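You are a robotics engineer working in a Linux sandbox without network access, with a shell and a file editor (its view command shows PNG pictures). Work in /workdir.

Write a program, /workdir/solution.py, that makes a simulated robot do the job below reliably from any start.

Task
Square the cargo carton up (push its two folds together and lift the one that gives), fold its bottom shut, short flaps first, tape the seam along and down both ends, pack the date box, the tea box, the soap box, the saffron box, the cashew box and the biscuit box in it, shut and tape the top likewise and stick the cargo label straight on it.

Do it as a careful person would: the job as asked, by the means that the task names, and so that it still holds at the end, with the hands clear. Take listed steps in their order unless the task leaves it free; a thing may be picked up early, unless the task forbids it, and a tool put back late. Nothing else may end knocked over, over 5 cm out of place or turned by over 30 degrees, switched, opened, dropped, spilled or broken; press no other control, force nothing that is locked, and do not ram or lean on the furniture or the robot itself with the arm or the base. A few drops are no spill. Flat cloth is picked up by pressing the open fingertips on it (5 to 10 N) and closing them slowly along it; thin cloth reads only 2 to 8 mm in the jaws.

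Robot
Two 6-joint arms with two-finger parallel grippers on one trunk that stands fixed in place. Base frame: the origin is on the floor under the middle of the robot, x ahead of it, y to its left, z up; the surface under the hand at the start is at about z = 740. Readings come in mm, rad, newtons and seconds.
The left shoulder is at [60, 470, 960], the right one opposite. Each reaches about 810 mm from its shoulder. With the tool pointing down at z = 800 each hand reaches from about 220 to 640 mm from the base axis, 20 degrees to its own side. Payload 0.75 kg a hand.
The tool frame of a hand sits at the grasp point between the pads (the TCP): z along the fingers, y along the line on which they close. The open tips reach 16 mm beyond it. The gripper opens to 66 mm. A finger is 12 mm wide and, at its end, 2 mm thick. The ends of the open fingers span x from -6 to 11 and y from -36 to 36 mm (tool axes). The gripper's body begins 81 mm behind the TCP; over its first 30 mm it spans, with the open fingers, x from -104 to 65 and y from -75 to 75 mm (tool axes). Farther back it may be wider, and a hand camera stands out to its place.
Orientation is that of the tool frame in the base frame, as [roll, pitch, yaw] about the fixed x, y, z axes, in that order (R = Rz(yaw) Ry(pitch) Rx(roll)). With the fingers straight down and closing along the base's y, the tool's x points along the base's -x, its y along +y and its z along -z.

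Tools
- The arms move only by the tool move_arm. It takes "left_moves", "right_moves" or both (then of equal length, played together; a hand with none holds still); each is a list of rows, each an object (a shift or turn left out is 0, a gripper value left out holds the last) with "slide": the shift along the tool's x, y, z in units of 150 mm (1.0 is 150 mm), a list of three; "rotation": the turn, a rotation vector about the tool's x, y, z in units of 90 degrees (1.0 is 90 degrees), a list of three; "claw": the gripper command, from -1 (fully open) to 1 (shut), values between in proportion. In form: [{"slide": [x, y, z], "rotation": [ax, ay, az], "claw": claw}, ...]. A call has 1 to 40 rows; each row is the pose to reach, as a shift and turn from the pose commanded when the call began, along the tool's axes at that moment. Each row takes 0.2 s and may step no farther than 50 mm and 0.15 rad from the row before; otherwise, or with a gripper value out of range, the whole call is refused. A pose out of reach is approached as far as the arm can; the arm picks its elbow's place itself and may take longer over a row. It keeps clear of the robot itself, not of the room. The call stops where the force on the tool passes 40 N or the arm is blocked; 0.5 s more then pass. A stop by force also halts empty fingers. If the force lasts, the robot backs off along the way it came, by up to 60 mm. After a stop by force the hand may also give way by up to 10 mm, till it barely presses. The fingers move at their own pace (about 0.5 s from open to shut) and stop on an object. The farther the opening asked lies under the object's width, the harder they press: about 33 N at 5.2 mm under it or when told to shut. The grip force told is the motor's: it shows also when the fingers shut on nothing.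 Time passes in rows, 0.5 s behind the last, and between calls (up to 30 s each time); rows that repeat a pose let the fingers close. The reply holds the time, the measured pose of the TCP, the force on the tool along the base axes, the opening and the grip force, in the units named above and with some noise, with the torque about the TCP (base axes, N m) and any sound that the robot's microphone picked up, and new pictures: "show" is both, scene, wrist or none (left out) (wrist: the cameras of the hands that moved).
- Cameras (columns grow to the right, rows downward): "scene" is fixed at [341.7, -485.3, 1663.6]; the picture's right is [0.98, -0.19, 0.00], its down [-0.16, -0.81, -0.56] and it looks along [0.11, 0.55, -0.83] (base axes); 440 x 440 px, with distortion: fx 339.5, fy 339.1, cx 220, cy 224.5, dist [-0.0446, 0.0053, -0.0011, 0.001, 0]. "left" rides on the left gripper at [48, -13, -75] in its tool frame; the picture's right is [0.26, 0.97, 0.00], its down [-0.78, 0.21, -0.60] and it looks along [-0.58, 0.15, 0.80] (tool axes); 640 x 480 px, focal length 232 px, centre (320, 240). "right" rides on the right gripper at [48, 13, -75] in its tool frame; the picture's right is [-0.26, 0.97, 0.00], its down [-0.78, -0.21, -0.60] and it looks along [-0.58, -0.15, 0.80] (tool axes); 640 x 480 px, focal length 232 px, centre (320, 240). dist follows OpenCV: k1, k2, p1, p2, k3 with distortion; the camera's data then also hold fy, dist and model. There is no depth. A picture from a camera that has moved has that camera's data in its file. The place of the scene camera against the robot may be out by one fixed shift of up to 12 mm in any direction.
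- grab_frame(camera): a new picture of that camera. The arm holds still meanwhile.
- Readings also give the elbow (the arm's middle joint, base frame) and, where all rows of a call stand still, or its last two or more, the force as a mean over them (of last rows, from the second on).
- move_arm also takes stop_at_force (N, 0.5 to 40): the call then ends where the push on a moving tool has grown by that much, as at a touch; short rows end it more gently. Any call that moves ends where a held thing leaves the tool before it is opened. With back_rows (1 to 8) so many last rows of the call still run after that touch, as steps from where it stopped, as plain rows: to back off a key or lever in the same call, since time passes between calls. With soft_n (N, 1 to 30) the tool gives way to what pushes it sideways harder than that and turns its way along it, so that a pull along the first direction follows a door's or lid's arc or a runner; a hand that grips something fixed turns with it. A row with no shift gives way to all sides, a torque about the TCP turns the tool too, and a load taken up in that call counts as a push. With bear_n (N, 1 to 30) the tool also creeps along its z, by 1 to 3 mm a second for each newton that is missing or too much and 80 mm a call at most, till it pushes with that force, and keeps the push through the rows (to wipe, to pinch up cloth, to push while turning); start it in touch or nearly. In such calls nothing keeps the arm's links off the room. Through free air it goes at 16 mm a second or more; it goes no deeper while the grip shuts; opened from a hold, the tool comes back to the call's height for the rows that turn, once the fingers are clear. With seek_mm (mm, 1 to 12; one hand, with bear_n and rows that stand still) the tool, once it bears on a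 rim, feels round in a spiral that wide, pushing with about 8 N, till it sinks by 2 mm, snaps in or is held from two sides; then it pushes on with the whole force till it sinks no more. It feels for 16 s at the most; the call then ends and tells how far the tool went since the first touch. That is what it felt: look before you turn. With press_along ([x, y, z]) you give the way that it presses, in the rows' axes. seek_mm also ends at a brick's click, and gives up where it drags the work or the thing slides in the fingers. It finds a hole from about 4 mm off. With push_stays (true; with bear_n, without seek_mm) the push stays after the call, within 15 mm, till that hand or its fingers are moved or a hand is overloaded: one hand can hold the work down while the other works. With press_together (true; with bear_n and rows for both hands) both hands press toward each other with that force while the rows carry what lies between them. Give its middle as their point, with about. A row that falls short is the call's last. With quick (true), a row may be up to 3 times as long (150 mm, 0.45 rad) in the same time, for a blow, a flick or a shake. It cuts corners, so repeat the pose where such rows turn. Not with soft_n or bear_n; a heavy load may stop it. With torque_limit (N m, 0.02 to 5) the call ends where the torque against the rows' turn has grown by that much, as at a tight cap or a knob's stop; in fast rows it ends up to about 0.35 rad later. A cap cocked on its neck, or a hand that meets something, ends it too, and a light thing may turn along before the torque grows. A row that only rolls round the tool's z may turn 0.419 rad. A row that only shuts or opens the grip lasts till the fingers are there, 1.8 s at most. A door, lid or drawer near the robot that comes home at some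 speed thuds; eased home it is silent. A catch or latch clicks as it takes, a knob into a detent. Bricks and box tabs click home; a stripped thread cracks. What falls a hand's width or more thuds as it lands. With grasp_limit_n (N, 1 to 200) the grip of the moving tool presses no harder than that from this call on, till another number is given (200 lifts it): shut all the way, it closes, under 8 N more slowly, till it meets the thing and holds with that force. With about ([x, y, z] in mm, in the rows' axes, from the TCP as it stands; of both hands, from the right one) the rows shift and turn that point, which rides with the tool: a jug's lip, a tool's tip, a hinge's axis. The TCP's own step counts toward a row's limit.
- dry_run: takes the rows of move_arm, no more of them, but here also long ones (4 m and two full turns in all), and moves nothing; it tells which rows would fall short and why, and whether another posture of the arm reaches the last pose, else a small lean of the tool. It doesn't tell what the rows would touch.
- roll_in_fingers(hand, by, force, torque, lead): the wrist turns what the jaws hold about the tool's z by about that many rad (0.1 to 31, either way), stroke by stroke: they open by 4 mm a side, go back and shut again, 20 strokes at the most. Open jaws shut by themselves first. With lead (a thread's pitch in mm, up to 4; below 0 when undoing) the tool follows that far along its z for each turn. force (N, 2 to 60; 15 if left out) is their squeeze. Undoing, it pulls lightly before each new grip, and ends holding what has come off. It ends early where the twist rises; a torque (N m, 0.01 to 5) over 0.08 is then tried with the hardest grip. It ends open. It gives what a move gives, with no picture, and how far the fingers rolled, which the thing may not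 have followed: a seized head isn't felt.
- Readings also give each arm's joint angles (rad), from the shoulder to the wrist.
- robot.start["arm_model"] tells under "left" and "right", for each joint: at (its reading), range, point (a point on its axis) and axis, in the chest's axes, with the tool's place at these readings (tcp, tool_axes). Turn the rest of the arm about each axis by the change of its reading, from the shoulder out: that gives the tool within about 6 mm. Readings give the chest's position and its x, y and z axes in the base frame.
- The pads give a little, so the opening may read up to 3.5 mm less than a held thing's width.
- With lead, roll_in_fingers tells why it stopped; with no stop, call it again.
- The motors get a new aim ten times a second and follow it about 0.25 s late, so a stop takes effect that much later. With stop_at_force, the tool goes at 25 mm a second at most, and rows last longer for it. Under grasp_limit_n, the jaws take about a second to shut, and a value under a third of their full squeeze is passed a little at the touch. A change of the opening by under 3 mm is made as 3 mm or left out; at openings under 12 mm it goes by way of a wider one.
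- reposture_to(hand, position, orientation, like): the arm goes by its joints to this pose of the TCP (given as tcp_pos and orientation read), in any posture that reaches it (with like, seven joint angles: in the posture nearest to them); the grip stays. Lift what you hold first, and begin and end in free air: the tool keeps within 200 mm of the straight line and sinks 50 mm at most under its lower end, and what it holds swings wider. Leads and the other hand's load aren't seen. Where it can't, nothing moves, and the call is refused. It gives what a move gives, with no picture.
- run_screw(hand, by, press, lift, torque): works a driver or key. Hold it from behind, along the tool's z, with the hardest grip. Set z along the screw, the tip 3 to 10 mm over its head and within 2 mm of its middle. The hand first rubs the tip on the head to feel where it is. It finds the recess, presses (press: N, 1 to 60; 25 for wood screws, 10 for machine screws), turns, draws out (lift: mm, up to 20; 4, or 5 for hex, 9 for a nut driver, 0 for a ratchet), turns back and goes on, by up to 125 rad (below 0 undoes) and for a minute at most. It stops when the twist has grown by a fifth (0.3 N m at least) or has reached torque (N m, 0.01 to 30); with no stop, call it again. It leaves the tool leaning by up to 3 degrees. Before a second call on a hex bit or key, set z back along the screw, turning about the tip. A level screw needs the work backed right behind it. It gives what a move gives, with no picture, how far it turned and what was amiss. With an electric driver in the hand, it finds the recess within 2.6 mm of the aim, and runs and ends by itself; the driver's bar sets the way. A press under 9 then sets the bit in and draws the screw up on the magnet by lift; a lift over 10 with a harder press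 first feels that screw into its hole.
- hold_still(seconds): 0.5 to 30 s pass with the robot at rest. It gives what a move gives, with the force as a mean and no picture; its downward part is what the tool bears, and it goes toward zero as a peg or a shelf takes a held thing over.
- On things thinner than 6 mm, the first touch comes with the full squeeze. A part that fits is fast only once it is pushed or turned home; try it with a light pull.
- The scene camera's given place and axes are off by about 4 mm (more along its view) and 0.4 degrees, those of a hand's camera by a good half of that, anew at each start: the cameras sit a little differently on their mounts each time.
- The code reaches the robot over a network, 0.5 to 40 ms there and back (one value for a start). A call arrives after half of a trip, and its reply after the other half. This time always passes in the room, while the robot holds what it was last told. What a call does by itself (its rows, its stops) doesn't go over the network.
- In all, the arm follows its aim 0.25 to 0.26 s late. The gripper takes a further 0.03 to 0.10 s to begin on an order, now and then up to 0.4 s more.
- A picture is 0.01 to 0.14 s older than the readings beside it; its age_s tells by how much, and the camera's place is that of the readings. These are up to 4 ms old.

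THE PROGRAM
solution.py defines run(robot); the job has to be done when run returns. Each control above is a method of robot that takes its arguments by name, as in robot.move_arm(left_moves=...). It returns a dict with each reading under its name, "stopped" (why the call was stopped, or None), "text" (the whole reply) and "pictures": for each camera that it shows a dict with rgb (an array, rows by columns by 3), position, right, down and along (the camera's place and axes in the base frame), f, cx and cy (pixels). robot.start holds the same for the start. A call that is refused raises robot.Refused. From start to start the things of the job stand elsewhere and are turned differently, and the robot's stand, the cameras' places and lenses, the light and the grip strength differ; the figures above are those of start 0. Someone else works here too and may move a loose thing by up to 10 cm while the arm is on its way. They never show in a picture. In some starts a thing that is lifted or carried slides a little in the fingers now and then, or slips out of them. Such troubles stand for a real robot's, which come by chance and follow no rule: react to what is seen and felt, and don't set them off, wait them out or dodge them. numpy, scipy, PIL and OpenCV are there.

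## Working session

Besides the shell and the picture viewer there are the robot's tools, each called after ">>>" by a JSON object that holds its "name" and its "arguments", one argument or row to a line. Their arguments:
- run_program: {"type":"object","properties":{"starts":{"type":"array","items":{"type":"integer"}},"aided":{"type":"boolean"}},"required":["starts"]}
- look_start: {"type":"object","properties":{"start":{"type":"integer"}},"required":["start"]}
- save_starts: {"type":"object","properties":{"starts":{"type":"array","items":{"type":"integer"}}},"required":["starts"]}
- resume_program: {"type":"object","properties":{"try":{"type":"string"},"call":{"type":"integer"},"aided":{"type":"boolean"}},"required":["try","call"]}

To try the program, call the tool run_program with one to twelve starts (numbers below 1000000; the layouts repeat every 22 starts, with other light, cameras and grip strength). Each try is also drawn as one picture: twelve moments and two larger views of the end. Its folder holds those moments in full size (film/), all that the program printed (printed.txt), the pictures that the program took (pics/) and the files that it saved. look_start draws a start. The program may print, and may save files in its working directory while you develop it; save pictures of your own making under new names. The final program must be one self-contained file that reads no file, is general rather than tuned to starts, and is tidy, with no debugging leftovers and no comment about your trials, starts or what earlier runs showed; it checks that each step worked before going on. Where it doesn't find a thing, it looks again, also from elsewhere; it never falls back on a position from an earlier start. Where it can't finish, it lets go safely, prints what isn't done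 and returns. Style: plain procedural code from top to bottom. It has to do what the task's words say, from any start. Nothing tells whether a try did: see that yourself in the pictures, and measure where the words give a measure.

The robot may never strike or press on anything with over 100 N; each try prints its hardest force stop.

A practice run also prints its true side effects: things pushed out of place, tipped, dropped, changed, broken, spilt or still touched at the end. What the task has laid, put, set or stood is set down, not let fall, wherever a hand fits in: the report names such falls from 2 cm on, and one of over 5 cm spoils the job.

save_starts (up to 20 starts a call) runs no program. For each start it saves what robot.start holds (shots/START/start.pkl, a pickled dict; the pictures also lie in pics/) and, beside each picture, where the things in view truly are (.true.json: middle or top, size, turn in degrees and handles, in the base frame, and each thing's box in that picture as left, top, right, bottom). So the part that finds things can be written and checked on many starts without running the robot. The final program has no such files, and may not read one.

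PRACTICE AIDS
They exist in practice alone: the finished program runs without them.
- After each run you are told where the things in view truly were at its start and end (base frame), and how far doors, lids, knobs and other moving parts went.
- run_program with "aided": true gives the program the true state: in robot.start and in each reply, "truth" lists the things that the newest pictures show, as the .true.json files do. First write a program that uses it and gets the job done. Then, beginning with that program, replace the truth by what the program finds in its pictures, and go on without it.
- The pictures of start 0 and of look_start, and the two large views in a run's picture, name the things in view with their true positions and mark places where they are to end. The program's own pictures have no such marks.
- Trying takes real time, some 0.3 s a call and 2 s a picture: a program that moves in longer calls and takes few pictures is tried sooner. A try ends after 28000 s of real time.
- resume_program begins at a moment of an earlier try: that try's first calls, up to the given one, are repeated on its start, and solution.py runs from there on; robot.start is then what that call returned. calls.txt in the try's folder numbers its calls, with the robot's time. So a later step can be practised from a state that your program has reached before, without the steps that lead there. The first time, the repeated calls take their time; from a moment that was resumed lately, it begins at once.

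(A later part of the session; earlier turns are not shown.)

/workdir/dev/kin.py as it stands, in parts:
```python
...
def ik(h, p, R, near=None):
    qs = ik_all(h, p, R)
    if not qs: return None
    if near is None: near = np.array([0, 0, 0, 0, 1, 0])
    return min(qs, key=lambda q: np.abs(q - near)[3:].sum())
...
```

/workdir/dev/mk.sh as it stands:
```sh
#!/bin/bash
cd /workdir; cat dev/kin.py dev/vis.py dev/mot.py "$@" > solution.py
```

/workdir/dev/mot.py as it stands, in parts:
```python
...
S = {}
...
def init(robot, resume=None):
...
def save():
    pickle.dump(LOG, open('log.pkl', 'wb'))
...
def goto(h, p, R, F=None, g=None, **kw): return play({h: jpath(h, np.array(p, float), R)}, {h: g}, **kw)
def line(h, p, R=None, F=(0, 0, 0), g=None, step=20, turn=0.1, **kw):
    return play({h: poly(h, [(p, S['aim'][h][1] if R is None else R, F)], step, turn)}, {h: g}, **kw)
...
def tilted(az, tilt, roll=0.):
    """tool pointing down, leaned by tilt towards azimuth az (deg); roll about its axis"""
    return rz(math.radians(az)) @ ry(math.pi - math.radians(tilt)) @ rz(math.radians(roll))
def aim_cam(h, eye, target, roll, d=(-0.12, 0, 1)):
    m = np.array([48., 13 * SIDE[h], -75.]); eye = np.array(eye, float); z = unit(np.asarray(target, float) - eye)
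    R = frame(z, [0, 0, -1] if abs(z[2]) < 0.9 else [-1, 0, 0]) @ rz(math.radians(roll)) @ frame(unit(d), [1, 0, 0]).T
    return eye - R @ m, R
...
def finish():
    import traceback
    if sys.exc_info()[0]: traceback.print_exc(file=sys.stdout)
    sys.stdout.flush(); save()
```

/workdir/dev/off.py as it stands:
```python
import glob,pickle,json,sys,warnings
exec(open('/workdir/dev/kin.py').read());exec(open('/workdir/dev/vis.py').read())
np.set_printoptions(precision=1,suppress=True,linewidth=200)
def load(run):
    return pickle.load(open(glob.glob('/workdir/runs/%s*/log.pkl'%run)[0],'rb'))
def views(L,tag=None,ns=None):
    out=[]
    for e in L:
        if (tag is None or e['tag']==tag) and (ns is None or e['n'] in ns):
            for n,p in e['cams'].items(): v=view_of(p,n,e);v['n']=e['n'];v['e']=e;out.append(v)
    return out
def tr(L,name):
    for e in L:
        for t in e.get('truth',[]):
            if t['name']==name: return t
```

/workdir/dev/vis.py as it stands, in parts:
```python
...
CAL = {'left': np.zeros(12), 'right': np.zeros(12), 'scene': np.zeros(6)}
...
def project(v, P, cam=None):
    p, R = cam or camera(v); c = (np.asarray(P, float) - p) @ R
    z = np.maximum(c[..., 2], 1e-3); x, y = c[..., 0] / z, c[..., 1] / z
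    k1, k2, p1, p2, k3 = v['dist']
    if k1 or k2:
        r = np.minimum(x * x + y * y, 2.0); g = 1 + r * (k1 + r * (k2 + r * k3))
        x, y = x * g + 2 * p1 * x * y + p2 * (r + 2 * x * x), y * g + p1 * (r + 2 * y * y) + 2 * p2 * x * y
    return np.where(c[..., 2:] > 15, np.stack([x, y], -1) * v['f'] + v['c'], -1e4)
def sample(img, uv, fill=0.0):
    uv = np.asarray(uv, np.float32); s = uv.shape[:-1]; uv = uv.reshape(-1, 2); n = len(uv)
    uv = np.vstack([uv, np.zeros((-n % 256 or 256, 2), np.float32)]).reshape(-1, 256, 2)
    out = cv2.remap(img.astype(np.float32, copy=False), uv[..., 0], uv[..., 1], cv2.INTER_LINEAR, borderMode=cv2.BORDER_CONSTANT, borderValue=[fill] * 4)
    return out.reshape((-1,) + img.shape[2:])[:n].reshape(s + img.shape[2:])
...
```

View /workdir/v.png

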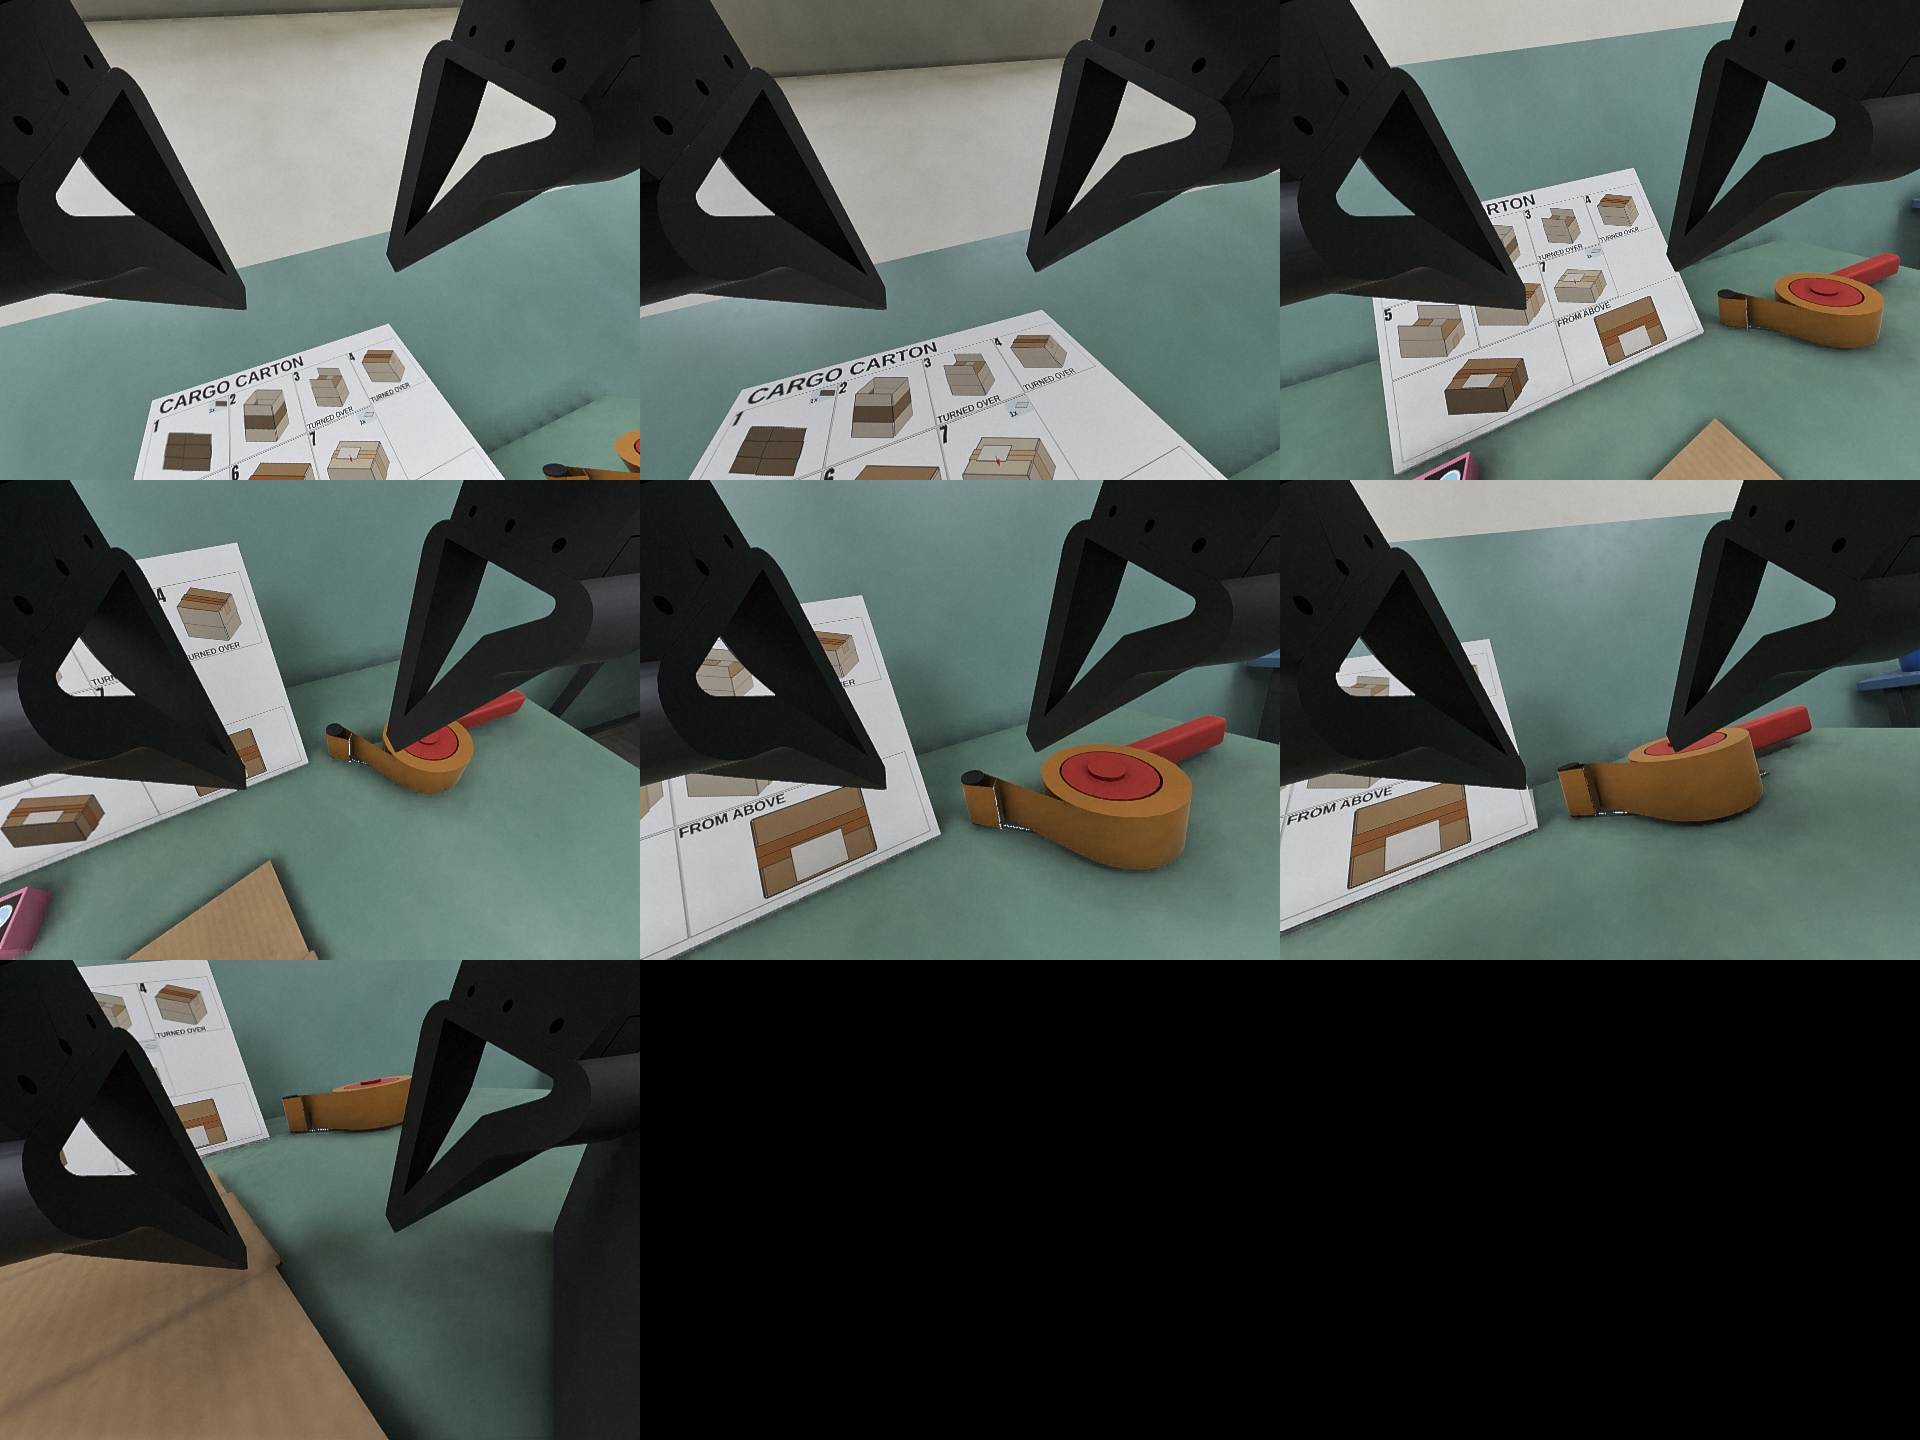

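```bash
cd /workdir; python3 -c "
import json,glob
for s in range(20):
  seen={}
  for f in glob.glob('shots/%d/pics/*.true.json'%s):
    for t in json.load(open(f))['things']: seen[t['name']]=t
  o='%2d '%s
  for n in seen:
    if n in('cargo carton','cargo label') or 'gun' in n or 'sheet' in n or 'feeder' in n: t=seen[n];o+='%s %s %s %s| '%(n[:12],[int(x) for x in t['centre']],t.get('yaw'),t.get('handles',''))
  print(o)
"; cat dev/e2.py; grep -i -h "gun" runs/*/printed.txt | head
```

```text
 0 cargo carton [427, 107, 742] -73.0 | cargo label [360, -310, 815] -65.0 | 
 1 cargo carton [430, 120, 742] -99.0 | cargo label [371, -295, 815] -60.0 | 
 2 cargo carton [429, 113, 742] -90.0 | cargo label [302, -287, 815] -119.0 | 
 3 cargo carton [370, 135, 742] -90.0 | cargo label [270, -265, 815] -90.0 | 
 4 cargo carton [420, 135, 742] -90.0 | cargo label [320, -265, 815] -90.0 | 
 5 cargo carton [391, 111, 742] -79.0 | cargo label [411, -323, 815] -65.0 | 
 6 cargo carton [370, 135, 742] -90.0 | cargo label [270, -265, 815] -90.0 | 
 7 cargo carton [370, 135, 742] -90.0 | cargo label [270, -265, 815] -90.0 | 
 8 cargo carton [470, 135, 742] -90.0 | cargo label [370, -265, 815] -90.0 | label feeder [396, -265, 777] -90.0 | 
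 9 cargo carton [470, 135, 742] -90.0 | cargo label [370, -265, 815] -90.0 | 
10 cargo carton [464, 135, 742] -81.0 | cargo label [356, -259, 815] -108.0 | label feeder [381, -267, 777] -108.0 | 
11 cargo carton [311, 112, 742] -89.0 | cargo label [298, -289, 815] -71.0 | 
12 cargo carton [376, 77, 742] -76.0 | cargo label [321, -319, 815] -60.0 | 
13 cargo carton [470, 135, 742] -90.0 | cargo label [370, -265, 815] -90.0 | label feeder [396, -265, 777] -90.0 | 
14 cargo carton [513, 170, 742] -89.0 | cargo label [312, -309, 815] -67.0 | label feeder [336, -298, 777] -67.0 | 
15 cargo carton [370, 135, 742] -90.0 | cargo label [270, -265, 815] -90.0 | 
16 cargo carton [379, 94, 742] -62.0 | cargo label [303, -315, 815] -76.0 | 
17 cargo carton [470, 135, 742] -90.0 | cargo label [370, -265, 815] -90.0 | label feeder [396, -265, 777] -90.0 | 
18 cargo carton [383, 102, 742] -86.0 | cargo label [292, -286, 815] -101.0 | 
19 cargo carton [431, 49, 742] -86.0 | cargo label [377, -334, 815] -95.0 | 
def aim(h, eye, target, roll):
    """tool pose whose camera at eye has target in the free part of its picture"""
    m = np.array([48., 13 * SIDE[h], -75.]); d = unit([-0.12, 0, 1]); z = unit(np.asarray(target, float) - eye)
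    R = frame(z, [0, 0, -1] if abs(z[2]) < 0.9 else [-1, 0, 0]) @ rz(math.radians(roll)) @ frame(d, [1, 0, 0]).T
    return eye - R @ m, R
def run(robot):
    init(robot)
    rng=np.random.default_rng(1)
    try:
        V=[view_of(p,n,robot.start) for n,p in robot.start['pictures'].items()]
        x=guess_flat(V); c=np.r_[x[:2]-rz(x[2])[:2,1]*85,750]
        note(robot.start,'start')
        park={'left':([300,480,1000],tilted(0,0)),'right':([300,-480,1000],tilted(0,0))}
        for h in HANDS: goto(h,*park[h],claw=-1)
        grab('scene','cal')
        for h in HANDS:
            n=0
            while n<14:
                eye=np.array([rng.uniform(200,600),-SIDE[h]*rng.uniform(-50,400),rng.uniform(950,1200)])
                p,R=aim(h,eye,c+np.r_[rng.uniform(-60,60,2),0],rng.uniform(-150,150))
                q=ik(h,p,R)
                if q is None or q[4]<0.35 or q[2]<0.45 or p[2]<900: continue
                goto(h,p,R,show='wrist',tag='cal'); n+=1
            goto(h,*park[h])
    finally: save()
36 gun !! None ["right hand out of reach, approached as far as the arm can: row 3 (row 3: the arm can't take that pose from this posture; short by 6.0 mm and 0.035 rad)"]
```

```bash
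cd /workdir; python3 -c "
from PIL import Image, ImageDraw
W=Image.new('RGB',(400*5,400*4))
for s in range(20):
  im=Image.open('shots/%d/pics/000_scene.png'%s).resize((400,400)); ImageDraw.Draw(im).text((3,3),str(s),fill=(255,255,0)); W.paste(im,(s%5*400,s//5*400))
W.save('v.png')
"; python3 - <<'E'
import pickle,glob
for f in sorted(glob.glob('/workdir/runs/*/log.pkl')):
    L=pickle.load(open(f,'rb')); seen={}
    for e in L:
        for t in e.get('truth',[]):
            if not t['name'].startswith('cargo carton') and 'box' not in t['name']: seen[t['name']]=t
    print(f,list(seen.values()))
E
```

```text
/workdir/runs/004_start0/log.pkl [{'name': 'cargo label', 'centre': [360.0, -310.0, 815.0], 'size': [76.0, 114.0, 0.0], 'yaw': -65.0, 'tilt': 0, 'foot_top_z': [814.0, 816.0]}, {'name': 'label feeder', 'centre': [383.0, -299.0, 777.0], 'size': [120.0, 118.0, 75.0], 'yaw': -65.0, 'tilt': 0, 'foot_top_z': [740.0, 815.0]}, {'name': 'red tape gun', 'centre': [720.0, -388.0, 769.0], 'size': [307.0, 125.0, 58.0], 'yaw': 92.0, 'tilt': 0, 'foot_top_z': [740.0, 798.0], 'handles': [[741.0, -480.0, 769.0]]}, {'name': 'leaflet', 'centre': [833.0, 21.0, 873.0], 'size': [420.0, 193.0, 265.0], 'yaw': -84.0, 'tilt': 0, 'foot_top_z': [740.0, 1005.0]}]
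/workdir/runs/005_start0/log.pkl [{'name': 'cargo label', 'centre': [360.0, -310.0, 815.0], 'size': [76.0, 114.0, 0.0], 'yaw': -65.0, 'tilt': 0, 'foot_top_z': [814.0, 816.0]}, {'name': 'label feeder', 'centre': [383.0, -299.0, 777.0], 'size': [120.0, 118.0, 75.0], 'yaw': -65.0, 'tilt': 0, 'foot_top_z': [740.0, 815.0]}, {'name': 'red tape gun', 'centre': [720.0, -388.0, 769.0], 'size': [307.0, 125.0, 58.0], 'yaw': 92.0, 'tilt': 0, 'foot_top_z': [740.0, 798.0], 'handles': [[741.0, -480.0, 769.0]]}]
/workdir/runs/005_start18/log.pkl [{'name': 'cargo label', 'centre': [292.0, -286.0, 815.0], 'size': [76.0, 114.0, 0.0], 'yaw': -101.0, 'tilt': 0, 'foot_top_z': [814.0, 816.0]}, {'name': 'label feeder', 'centre': [318.0, -291.0, 777.0], 'size': [120.0, 118.0, 75.0], 'yaw': -101.0, 'tilt': 0, 'foot_top_z': [740.0, 815.0]}, {'name': 'red tape gun', 'centre': [526.0, -390.0, 769.0], 'size': [307.0, 125.0, 58.0], 'yaw': 88.0, 'tilt': 0, 'foot_top_z': [740.0, 798.0], 'handles': [[540.0, -484.0, 769.0]]}, {'name': 'leaflet', 'centre': [780.0, -71.0, 873.0], 'size': [420.0, 193.0, 265.0], 'yaw': -89.0, 'tilt': 0, 'foot_top_z': [740.0, 1005.0]}]
/workdir/runs/006_start0/log.pkl [{'name': 'cargo label', 'centre': [360.0, -310.0, 815.0], 'size': [76.0, 114.0, 0.0], 'yaw': -65.0, 'tilt': 0, 'foot_top_z': [814.0, 816.0]}, {'name': 'label feeder', 'centre': [383.0, -299.0, 777.0], 'size': [120.0, 118.0, 75.0], 'yaw': -65.0, 'tilt': 0, 'foot_top_z': [740.0, 815.0]}]
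/workdir/runs/007_start0/log.pkl [{'name': 'cargo label', 'centre': [360.0, -310.0, 815.0], 'size': [76.0, 114.0, 0.0], 'yaw': -65.0, 'tilt': 0, 'foot_top_z': [814.0, 816.0]}, {'name': 'label feeder', 'centre': [383.0, -299.0, 777.0], 'size': [120.0, 118.0, 75.0], 'yaw': -65.0, 'tilt': 0, 'foot_top_z': [740.0, 815.0]}]
/workdir/runs/008_start0/log.pkl [{'name': 'cargo label', 'centre': [360.0, -310.0, 815.0], 'size': [76.0, 114.0, 0.0], 'yaw': -65.0, 'tilt': 0, 'foot_top_z': [814.0, 816.0]}, {'name': 'label feeder', 'centre': [383.0, -299.0, 777.0], 'size': [120.0, 118.0, 75.0], 'yaw': -65.0, 'tilt': 0, 'foot_top_z': [740.0, 815.0]}]
/workdir/runs/009_start0/log.pkl [{'name': 'cargo label', 'centre': [360.0, -310.0, 815.0], 'size': [76.0, 114.0, 0.0], 'yaw': -65.0, 'tilt': 0, 'foot_top_z': [814.0, 816.0]}, {'name': 'label feeder', 'centre': [383.0, -299.0, 777.0], 'size': [120.0, 118.0, 75.0], 'yaw': -65.0, 'tilt': 0, 'foot_top_z': [740.0, 815.0]}]
/workdir/runs/010_start0/log.pkl [{'name': 'cargo label', 'centre': [360.0, -310.0, 815.0], 'size': [76.0, 114.0, 0.0], 'yaw': -65.0, 'tilt': 0, 'foot_top_z': [814.0, 816.0]}, {'name': 'label feeder', 'centre': [383.0, -299.0, 777.0], 'size': [120.0, 118.0, 75.0], 'yaw': -65.0, 'tilt': 0, 'foot_top_z': [740.0, 815.0]}]
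/workdir/runs/011_start0/log.pkl [{'name': 'cargo label', 'centre': [360.0, -310.0, 815.0], 'size': [76.0, 114.0, 0.0], 'yaw': -65.0, 'tilt': 0, 'foot_top_z': [814.0, 816.0]}, {'name': 'label feeder', 'centre': [383.0, -299.0, 777.0], 'size': [120.0, 118.0, 75.0], 'yaw': -65.0, 'tilt': 0, 'foot_top_z': [740.0, 815.0]}]
/workdir/runs/012_start0/log.pkl [{'name': 'cargo label', 'centre': [360.0, -310.0, 815.0], 'size': [76.0, 114.0, 0.0], 'yaw': -65.0, 'tilt': 0, 'foot_top_z': [814.0, 816.0]}]
/workdir/runs/013_start0/log.pkl [{'name': 'cargo label', 'centre': [360.0, -310.0, 815.0], 'size': [76.0, 114.0, 0.0], 'yaw': -65.0, 'tilt': 0, 'foot_top_z': [814.0, 816.0]}, {'name': 'label feeder', 'centre': [383.0, -299.0, 777.0], 'size': [120.0, 118.0, 75.0], 'yaw': -65.0, 'tilt': 0, 'foot_top_z': [740.0, 815.0]}]
```

View /workdir/v.png

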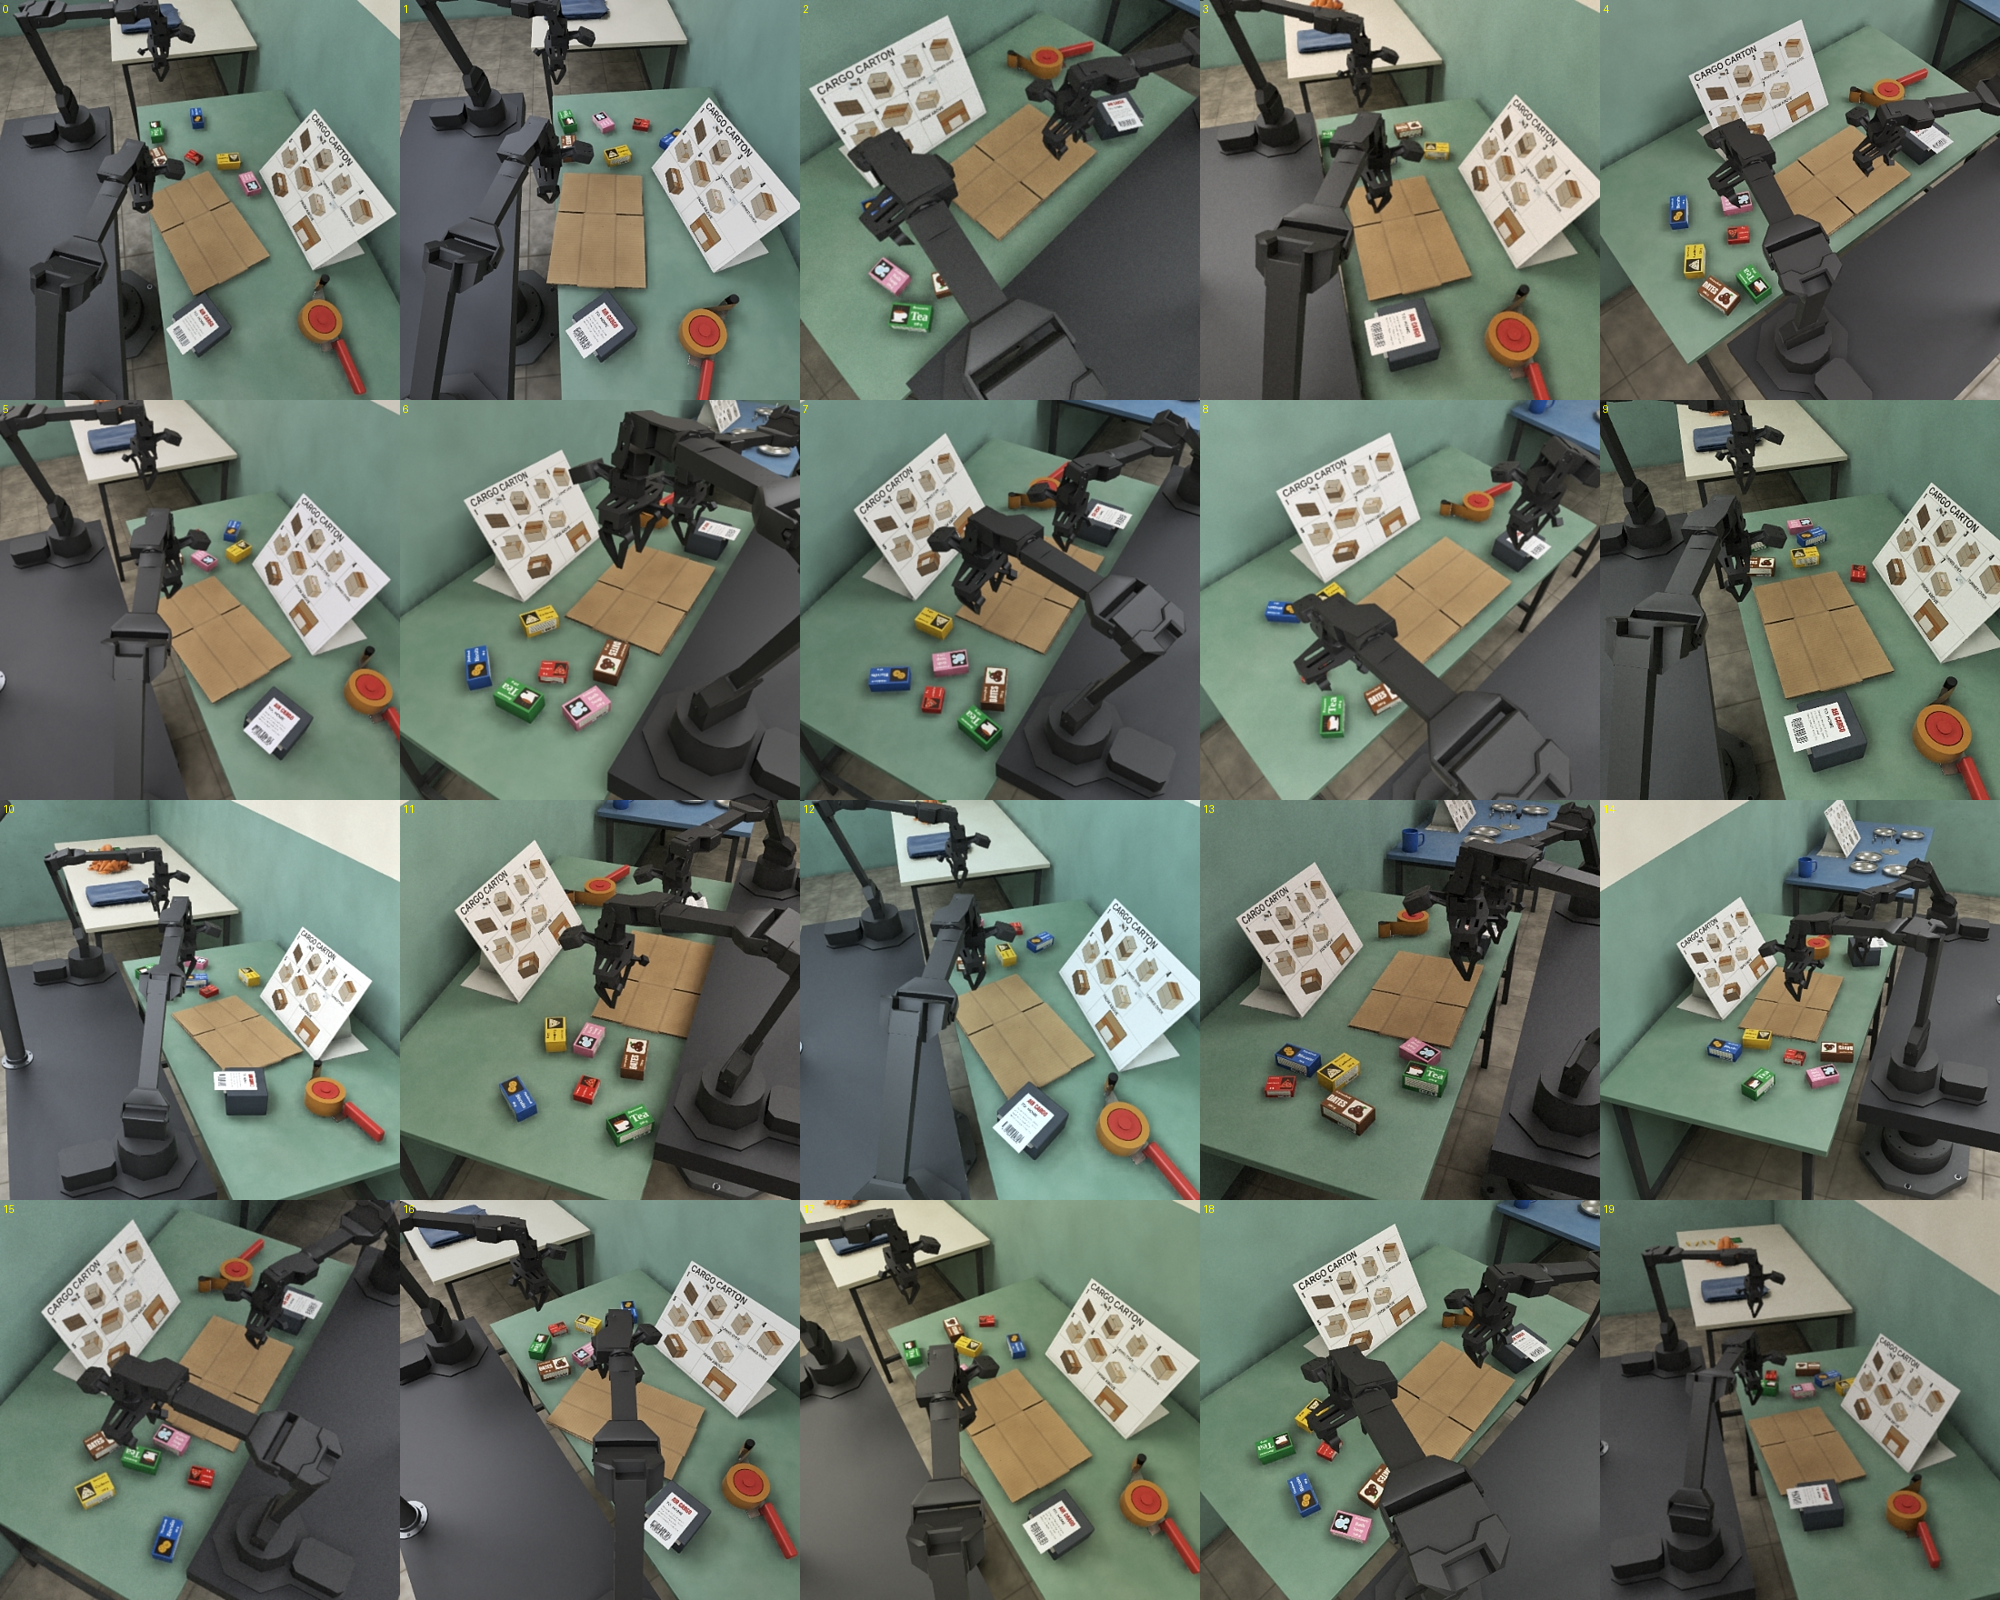

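```bash
cd /workdir; cat > dev/e5.py <<'E'
def run(robot):
    init(robot)
    try:
        c=np.array([526,-390,769.])
        goto('left',[300,480,1000],tilted(0,0))
        k=0
        for eye,tg in (([526,-380,1050],c),([510,-280,900],c+[-10,110,0]),([500,-330,930],c+[-10,90,0]),([520,-450,930],c+[0,-60,0]),([380,-480,930],c+[0,-40,0]),([430,-300,900],c+[-10,110,0]),([480,-150,880],c+[-10,110,0]),([560,-600,900],c+[0,-40,0]),([420,-560,860],c+[0,-40,0]),([600,-300,930],c+[-10,80,0])):
            best=None
            for roll in range(-180,180,15):
                p,R=aim_cam('right',eye,tg,roll,d=(-0.0,0,1))
                q=ik('right',p,R,S['q']['right'])
                if q is None or abs(q[4])<0.3: continue
                lo=min((p+R@np.array(t))[2] for t in ([0,36,16],[0,-36,16],[-115,0,-85],[0,77,-81],[0,-77,-81]))
                s=min(lo,840)-np.abs(q-S['q']['right']).sum()*2
                if best is None or s>best[0]: best=(s,p,R,lo)
            if best is None or best[3]<805: print('skip',eye,best and best[3]); continue
            goto('right',S['aim']['right'][0]+[0,0,40],S['aim']['right'][1])
            goto('right',best[1]+[0,0,40],best[2])
            goto('right',best[1],best[2],show='wrist',tag='gun')
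    finally: finish()
E
dev/mk.sh dev/e5.py
```

```text
(no output)
```

>>> {"name": "run_program", "arguments": {
  "starts": [18],
  "aided": true
}}

```text
start 18: the program crashed; ended at 48 s after 28 calls; force stops 0; side effects: none; picture: runs/014_start18/film.png
truly, at the start (base frame, mm): cargo carton middle [383.0, 102.0, 742.0], turned -86.0 degrees; date box middle [331.0, 334.0, 758.0], turned 96.0 degrees; cargo carton inside top [339.0, 99.0, 828.0], turned -86.0 degrees; tea box middle [611.0, 442.0, 760.0], turned 66.0 degrees; soap box middle [308.0, 450.0, 755.0], turned -153.0 degrees; saffron box middle [509.0, 342.0, 751.0], turned -74.0 degrees; cashew box middle [619.0, 307.0, 759.0], turned 99.0 degrees; biscuit box middle [452.0, 475.0, 757.0], turned -20.0 degrees; cargo label middle [292.0, -286.0, 815.0], turned -101.0 degrees; cargo carton back bottom flap middle [300.0, -74.0, 752.0], turned to 0.0 degrees (shut 90.0, open 0.0); cargo carton back wall middle [394.0, -68.0, 752.0], turned to 178.0 degrees (shut 90.0, open 0.0); cargo carton front bottom flap middle [289.0, 96.0, 742.0], turned to 0.0 degrees (shut 90.0, open 0.0); cargo carton left bottom flap middle [291.0, 131.0, 749.0], turned to 0.0 degrees (shut 90.0, open 0.0); cargo carton left wall middle [381.0, 137.0, 749.0], turned to 2.0 degrees (shut 90.0, open 0.0); cargo carton back top flap middle [488.0, -62.0, 752.0], turned to 0.0 degrees (shut 90.0, open 0.0); cargo carton front top flap middle [477.0, 108.0, 742.0], turned to 0.0 degrees (shut 90.0, open 0.0)
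truly, at the end (base frame, mm): cargo carton middle [383.0, 102.0, 742.0], turned -86.0 degrees; date box middle [331.0, 334.0, 758.0], turned 96.0 degrees; cargo carton inside top [339.0, 99.0, 828.0], turned -86.0 degrees; tea box middle [611.0, 442.0, 760.0], turned 66.0 degrees; soap box middle [308.0, 450.0, 755.0], turned -153.0 degrees; saffron box middle [509.0, 342.0, 751.0], turned -74.0 degrees; cashew box middle [619.0, 307.0, 759.0], turned 99.0 degrees; biscuit box middle [452.0, 475.0, 757.0], turned -20.0 degrees; cargo label middle [292.0, -286.0, 815.0], turned -101.0 degrees; red tape gun middle [526.0, -390.0, 769.0], turned 88.0 degrees; cargo carton left bottom flap middle [291.0, 131.0, 749.0], turned to 0.0 degrees (shut 90.0, open 0.0); cargo carton left wall middle [381.0, 137.0, 749.0], turned to 2.0 degrees (shut 90.0, open 0.0); cargo carton left top flap middle [471.0, 143.0, 749.0], turned to 0.0 degrees (shut 90.0, open 0.0)
truly, parts that move: cargo carton back bottom flap turns from 90 (shut) to 0 (open) degrees: 0 at the start, 0 to 0 on the way, 0 at the end; cargo carton back wall turns from 90 (shut) to 0 (open) degrees: 178 at the start, 178 to 178 on the way, 178 at the end; cargo carton front bottom flap turns from 90 (shut) to 0 (open) degrees: 0 at the start, 0 to 0 on the way, 0 at the end; cargo carton left bottom flap turns from 90 (shut) to 0 (open) degrees: 0 at the start, 0 to 0 on the way, 0 at the end; cargo carton left wall turns from 90 (shut) to 0 (open) degrees: 2 at the start, 2 to 2 on the way, 2 at the end; cargo carton back top flap turns from 90 (shut) to 0 (open) degrees: 0 at the start, 0 to 0 on the way, 0 at the end; cargo carton front top flap turns from 90 (shut) to 0 (open) degrees: 0 at the start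, 0 to 0 on the way, 0 at the end; cargo carton left top flap turns from 90 (shut) to 0 (open) degrees: 0 at the start, 0 to 0 on the way, 0 at the end
27  !! None ["right hand out of reach, approached as far as the arm can: row 29 (row 29: the arm can't take that pose from this posture; short by 3.0 mm and 0.052 rad)"]
JUMP right  40 [-26.4  18.3 119.7 -81.4 -39.6  20.6] [-25.4  27.7 104.  -31.9   3.5  56.2]
Traceback (most recent call last):
  File "solution.py", line 319, in run
    goto('right',best[1]+[0,0,40],best[2])
    ~~~~^^^^^^^^^^^^^^^^^^^^^^^^^^^^^^^^^^
  File "solution.py", line 276, in goto
    def goto(h, p, R, F=None, g=None, **kw): return play({h: jpath(h, np.array(p, float), R)}, {h: g}, **kw)
                                                    ~~~~^^^^^^^^^^^^^^^^^^^^^^^^^^^^^^^^^^^^^^^^^^^^^^^^^^^^
  File "solution.py", line 240, in play
    r = S['last'] = S['robot'].move_arm(**args, **k)
                    ~~~~~~~~~~~~~~~~~~~^^^^^^^^^^^^^
Refused: row 1 steps farther than a row can; nothing moved
Traceback (most recent call last):
  File "solution.py", line 319, in run
    goto('right',best[1]+[0,0,40],best[2])
    ~~~~^^^^^^^^^^^^^^^^^^^^^^^^^^^^^^^^^^
  File "solution.py", line 276, in goto
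    def goto(h, p, R, F=None, g=None, **kw): return play({h: jpath(h, np.array(p, float), R)}, {h: g}, **kw)
                                                    ~~~~^^^^^^^^^^^^^^^^^^^^^^^^^^^^^^^^^^^^^^^^^^^^^^^^^^^^
  File "solution.py", line 240, in play
    r = S['last'] = S['robot'].move_arm(**args, **k)
                    ~~~~~~~~~~~~~~~~~~~^^^^^^^^^^^^^
Refused: row 1 steps farther than a row can; nothing moved
```

```bash
cd /workdir; python3 dev/mont.py - 3 1 right:gun
```

```text
/workdir/runs/014_start18 8 (1920, 1440)
```

View /workdir/v.png

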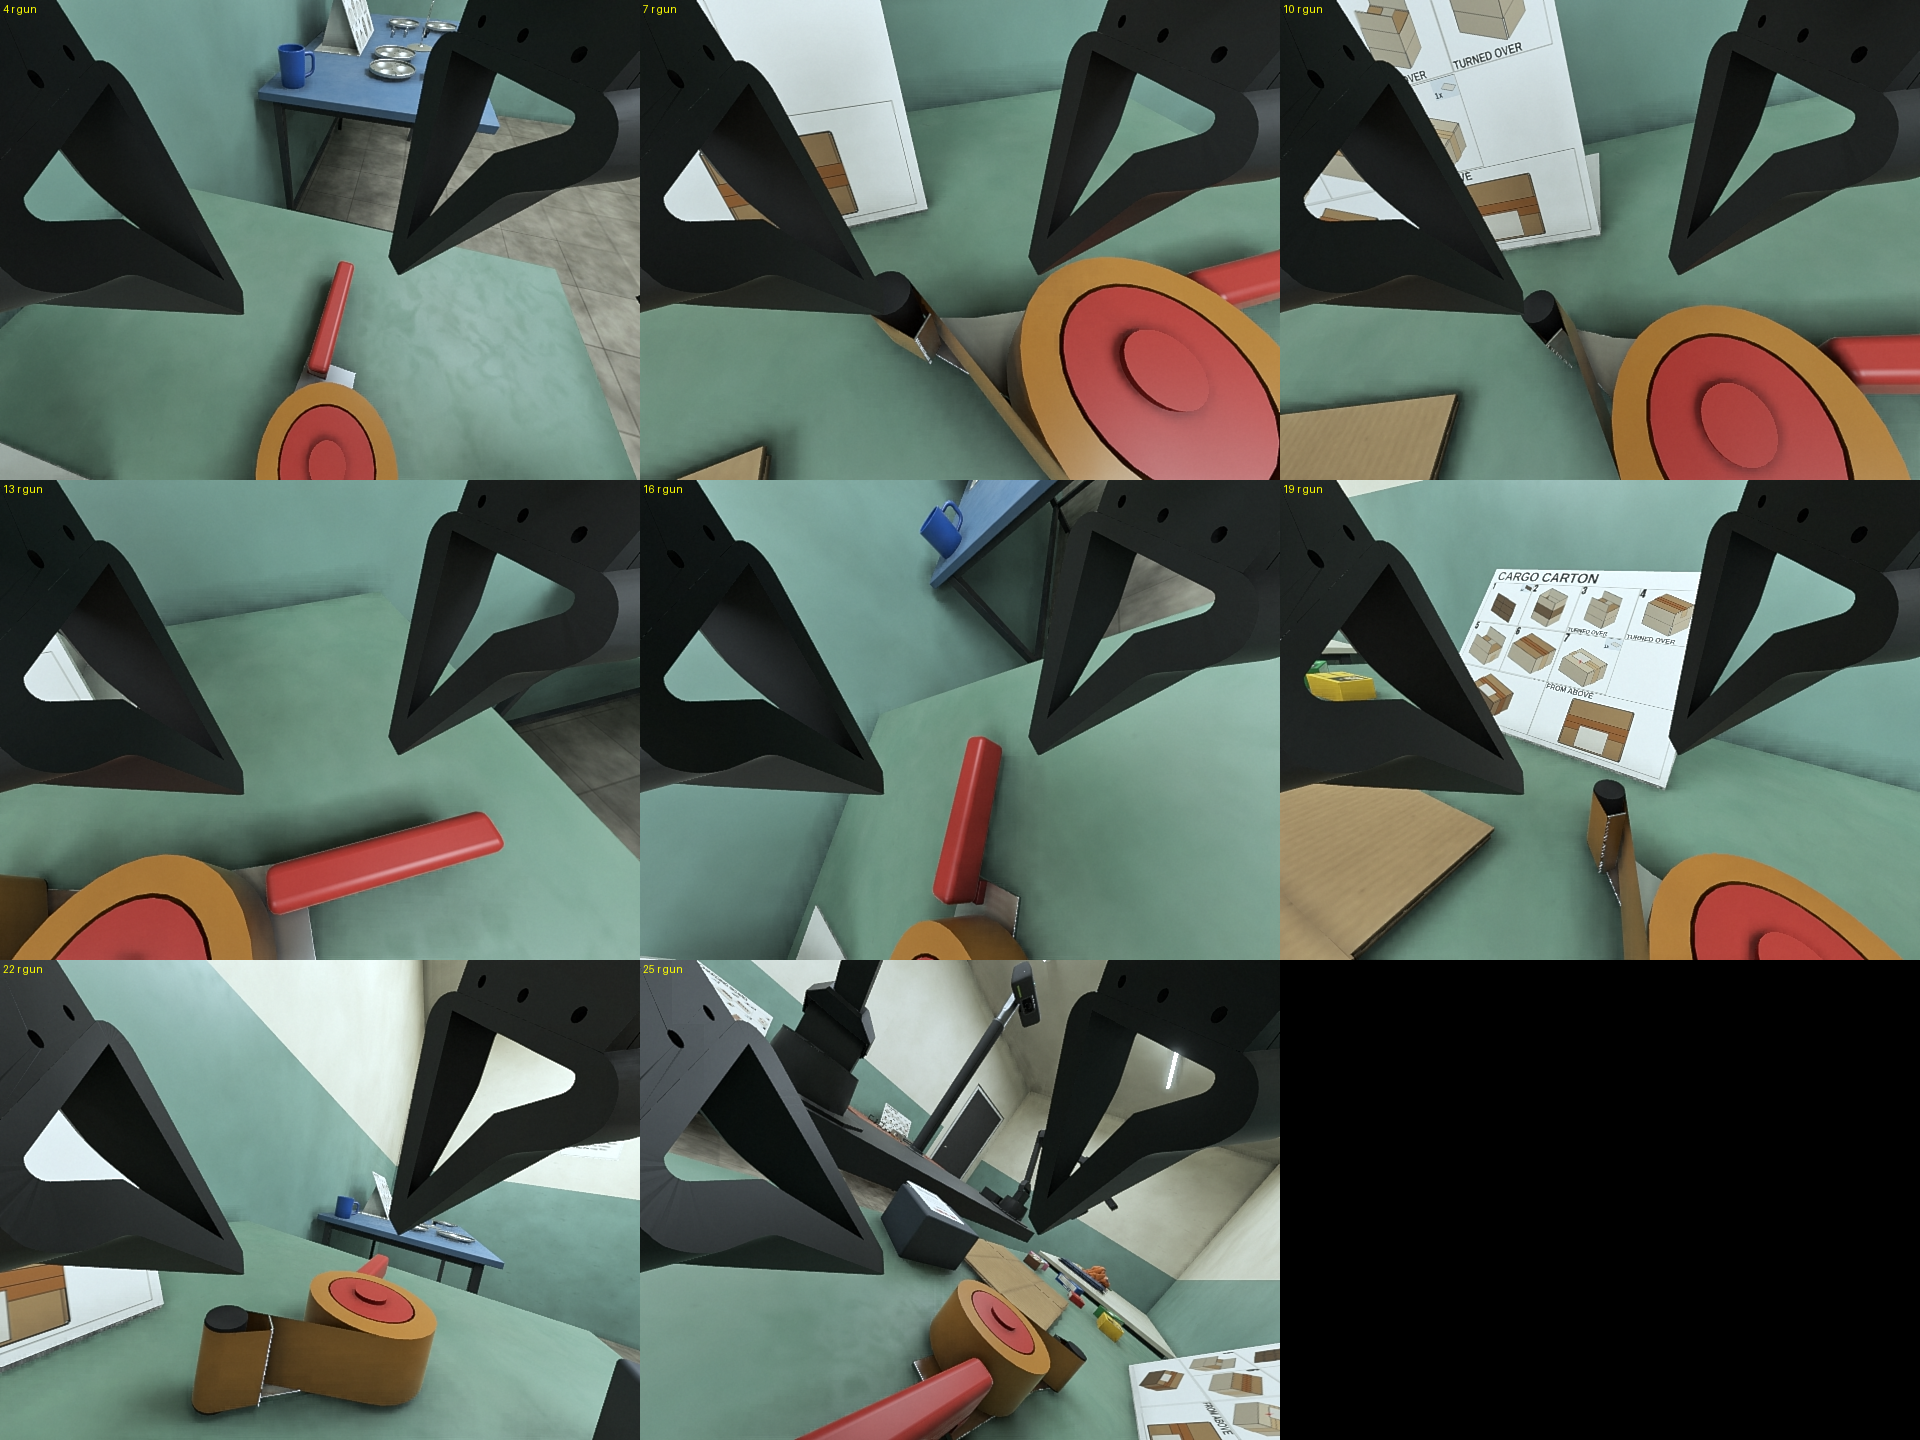

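```bash
cd /workdir; cat > dev/t.py <<'E'
exec(open('/workdir/dev/off.py').read())
from PIL import Image, ImageDraw
L=load('014'); CAL.update(L[1]['cal'])
V=views(L,'gun')
ims=[]
for n,z in ((7,794),(10,794),(19,794),(22,794)):
    v=[v for v in V if v['n']==n][0]
    s=4
    gx,gy=np.meshgrid(np.arange(440,600,1/s),np.arange(-220,-400,-1/s))
    P=np.stack([gx,gy,gx*0+z],-1)
    im=Image.fromarray(np.clip(sample(v['rgb'],project(v,P))*1.5,0,255).astype(np.uint8)); d=ImageDraw.Draw(im)
    for x in range(440,600,20): d.line([((x-440)*s,0),((x-440)*s,10)],fill=(255,255,0)); d.text(((x-440)*s,10),str(x))
    for y in range(-220,-400,-20): d.line([(0,(-220-y)*s),(10,(-220-y)*s)],fill=(255,255,0)); d.text((10,(-220-y)*s),str(y))
    ims.append(im)
W=Image.new('RGB',(640*2,720*2))
for k,i in enumerate(ims): W.paste(i,(k%2*640,k//2*720))
W.save('/workdir/v.png')
E
python3 dev/t.py
```

```text
(no output)
```

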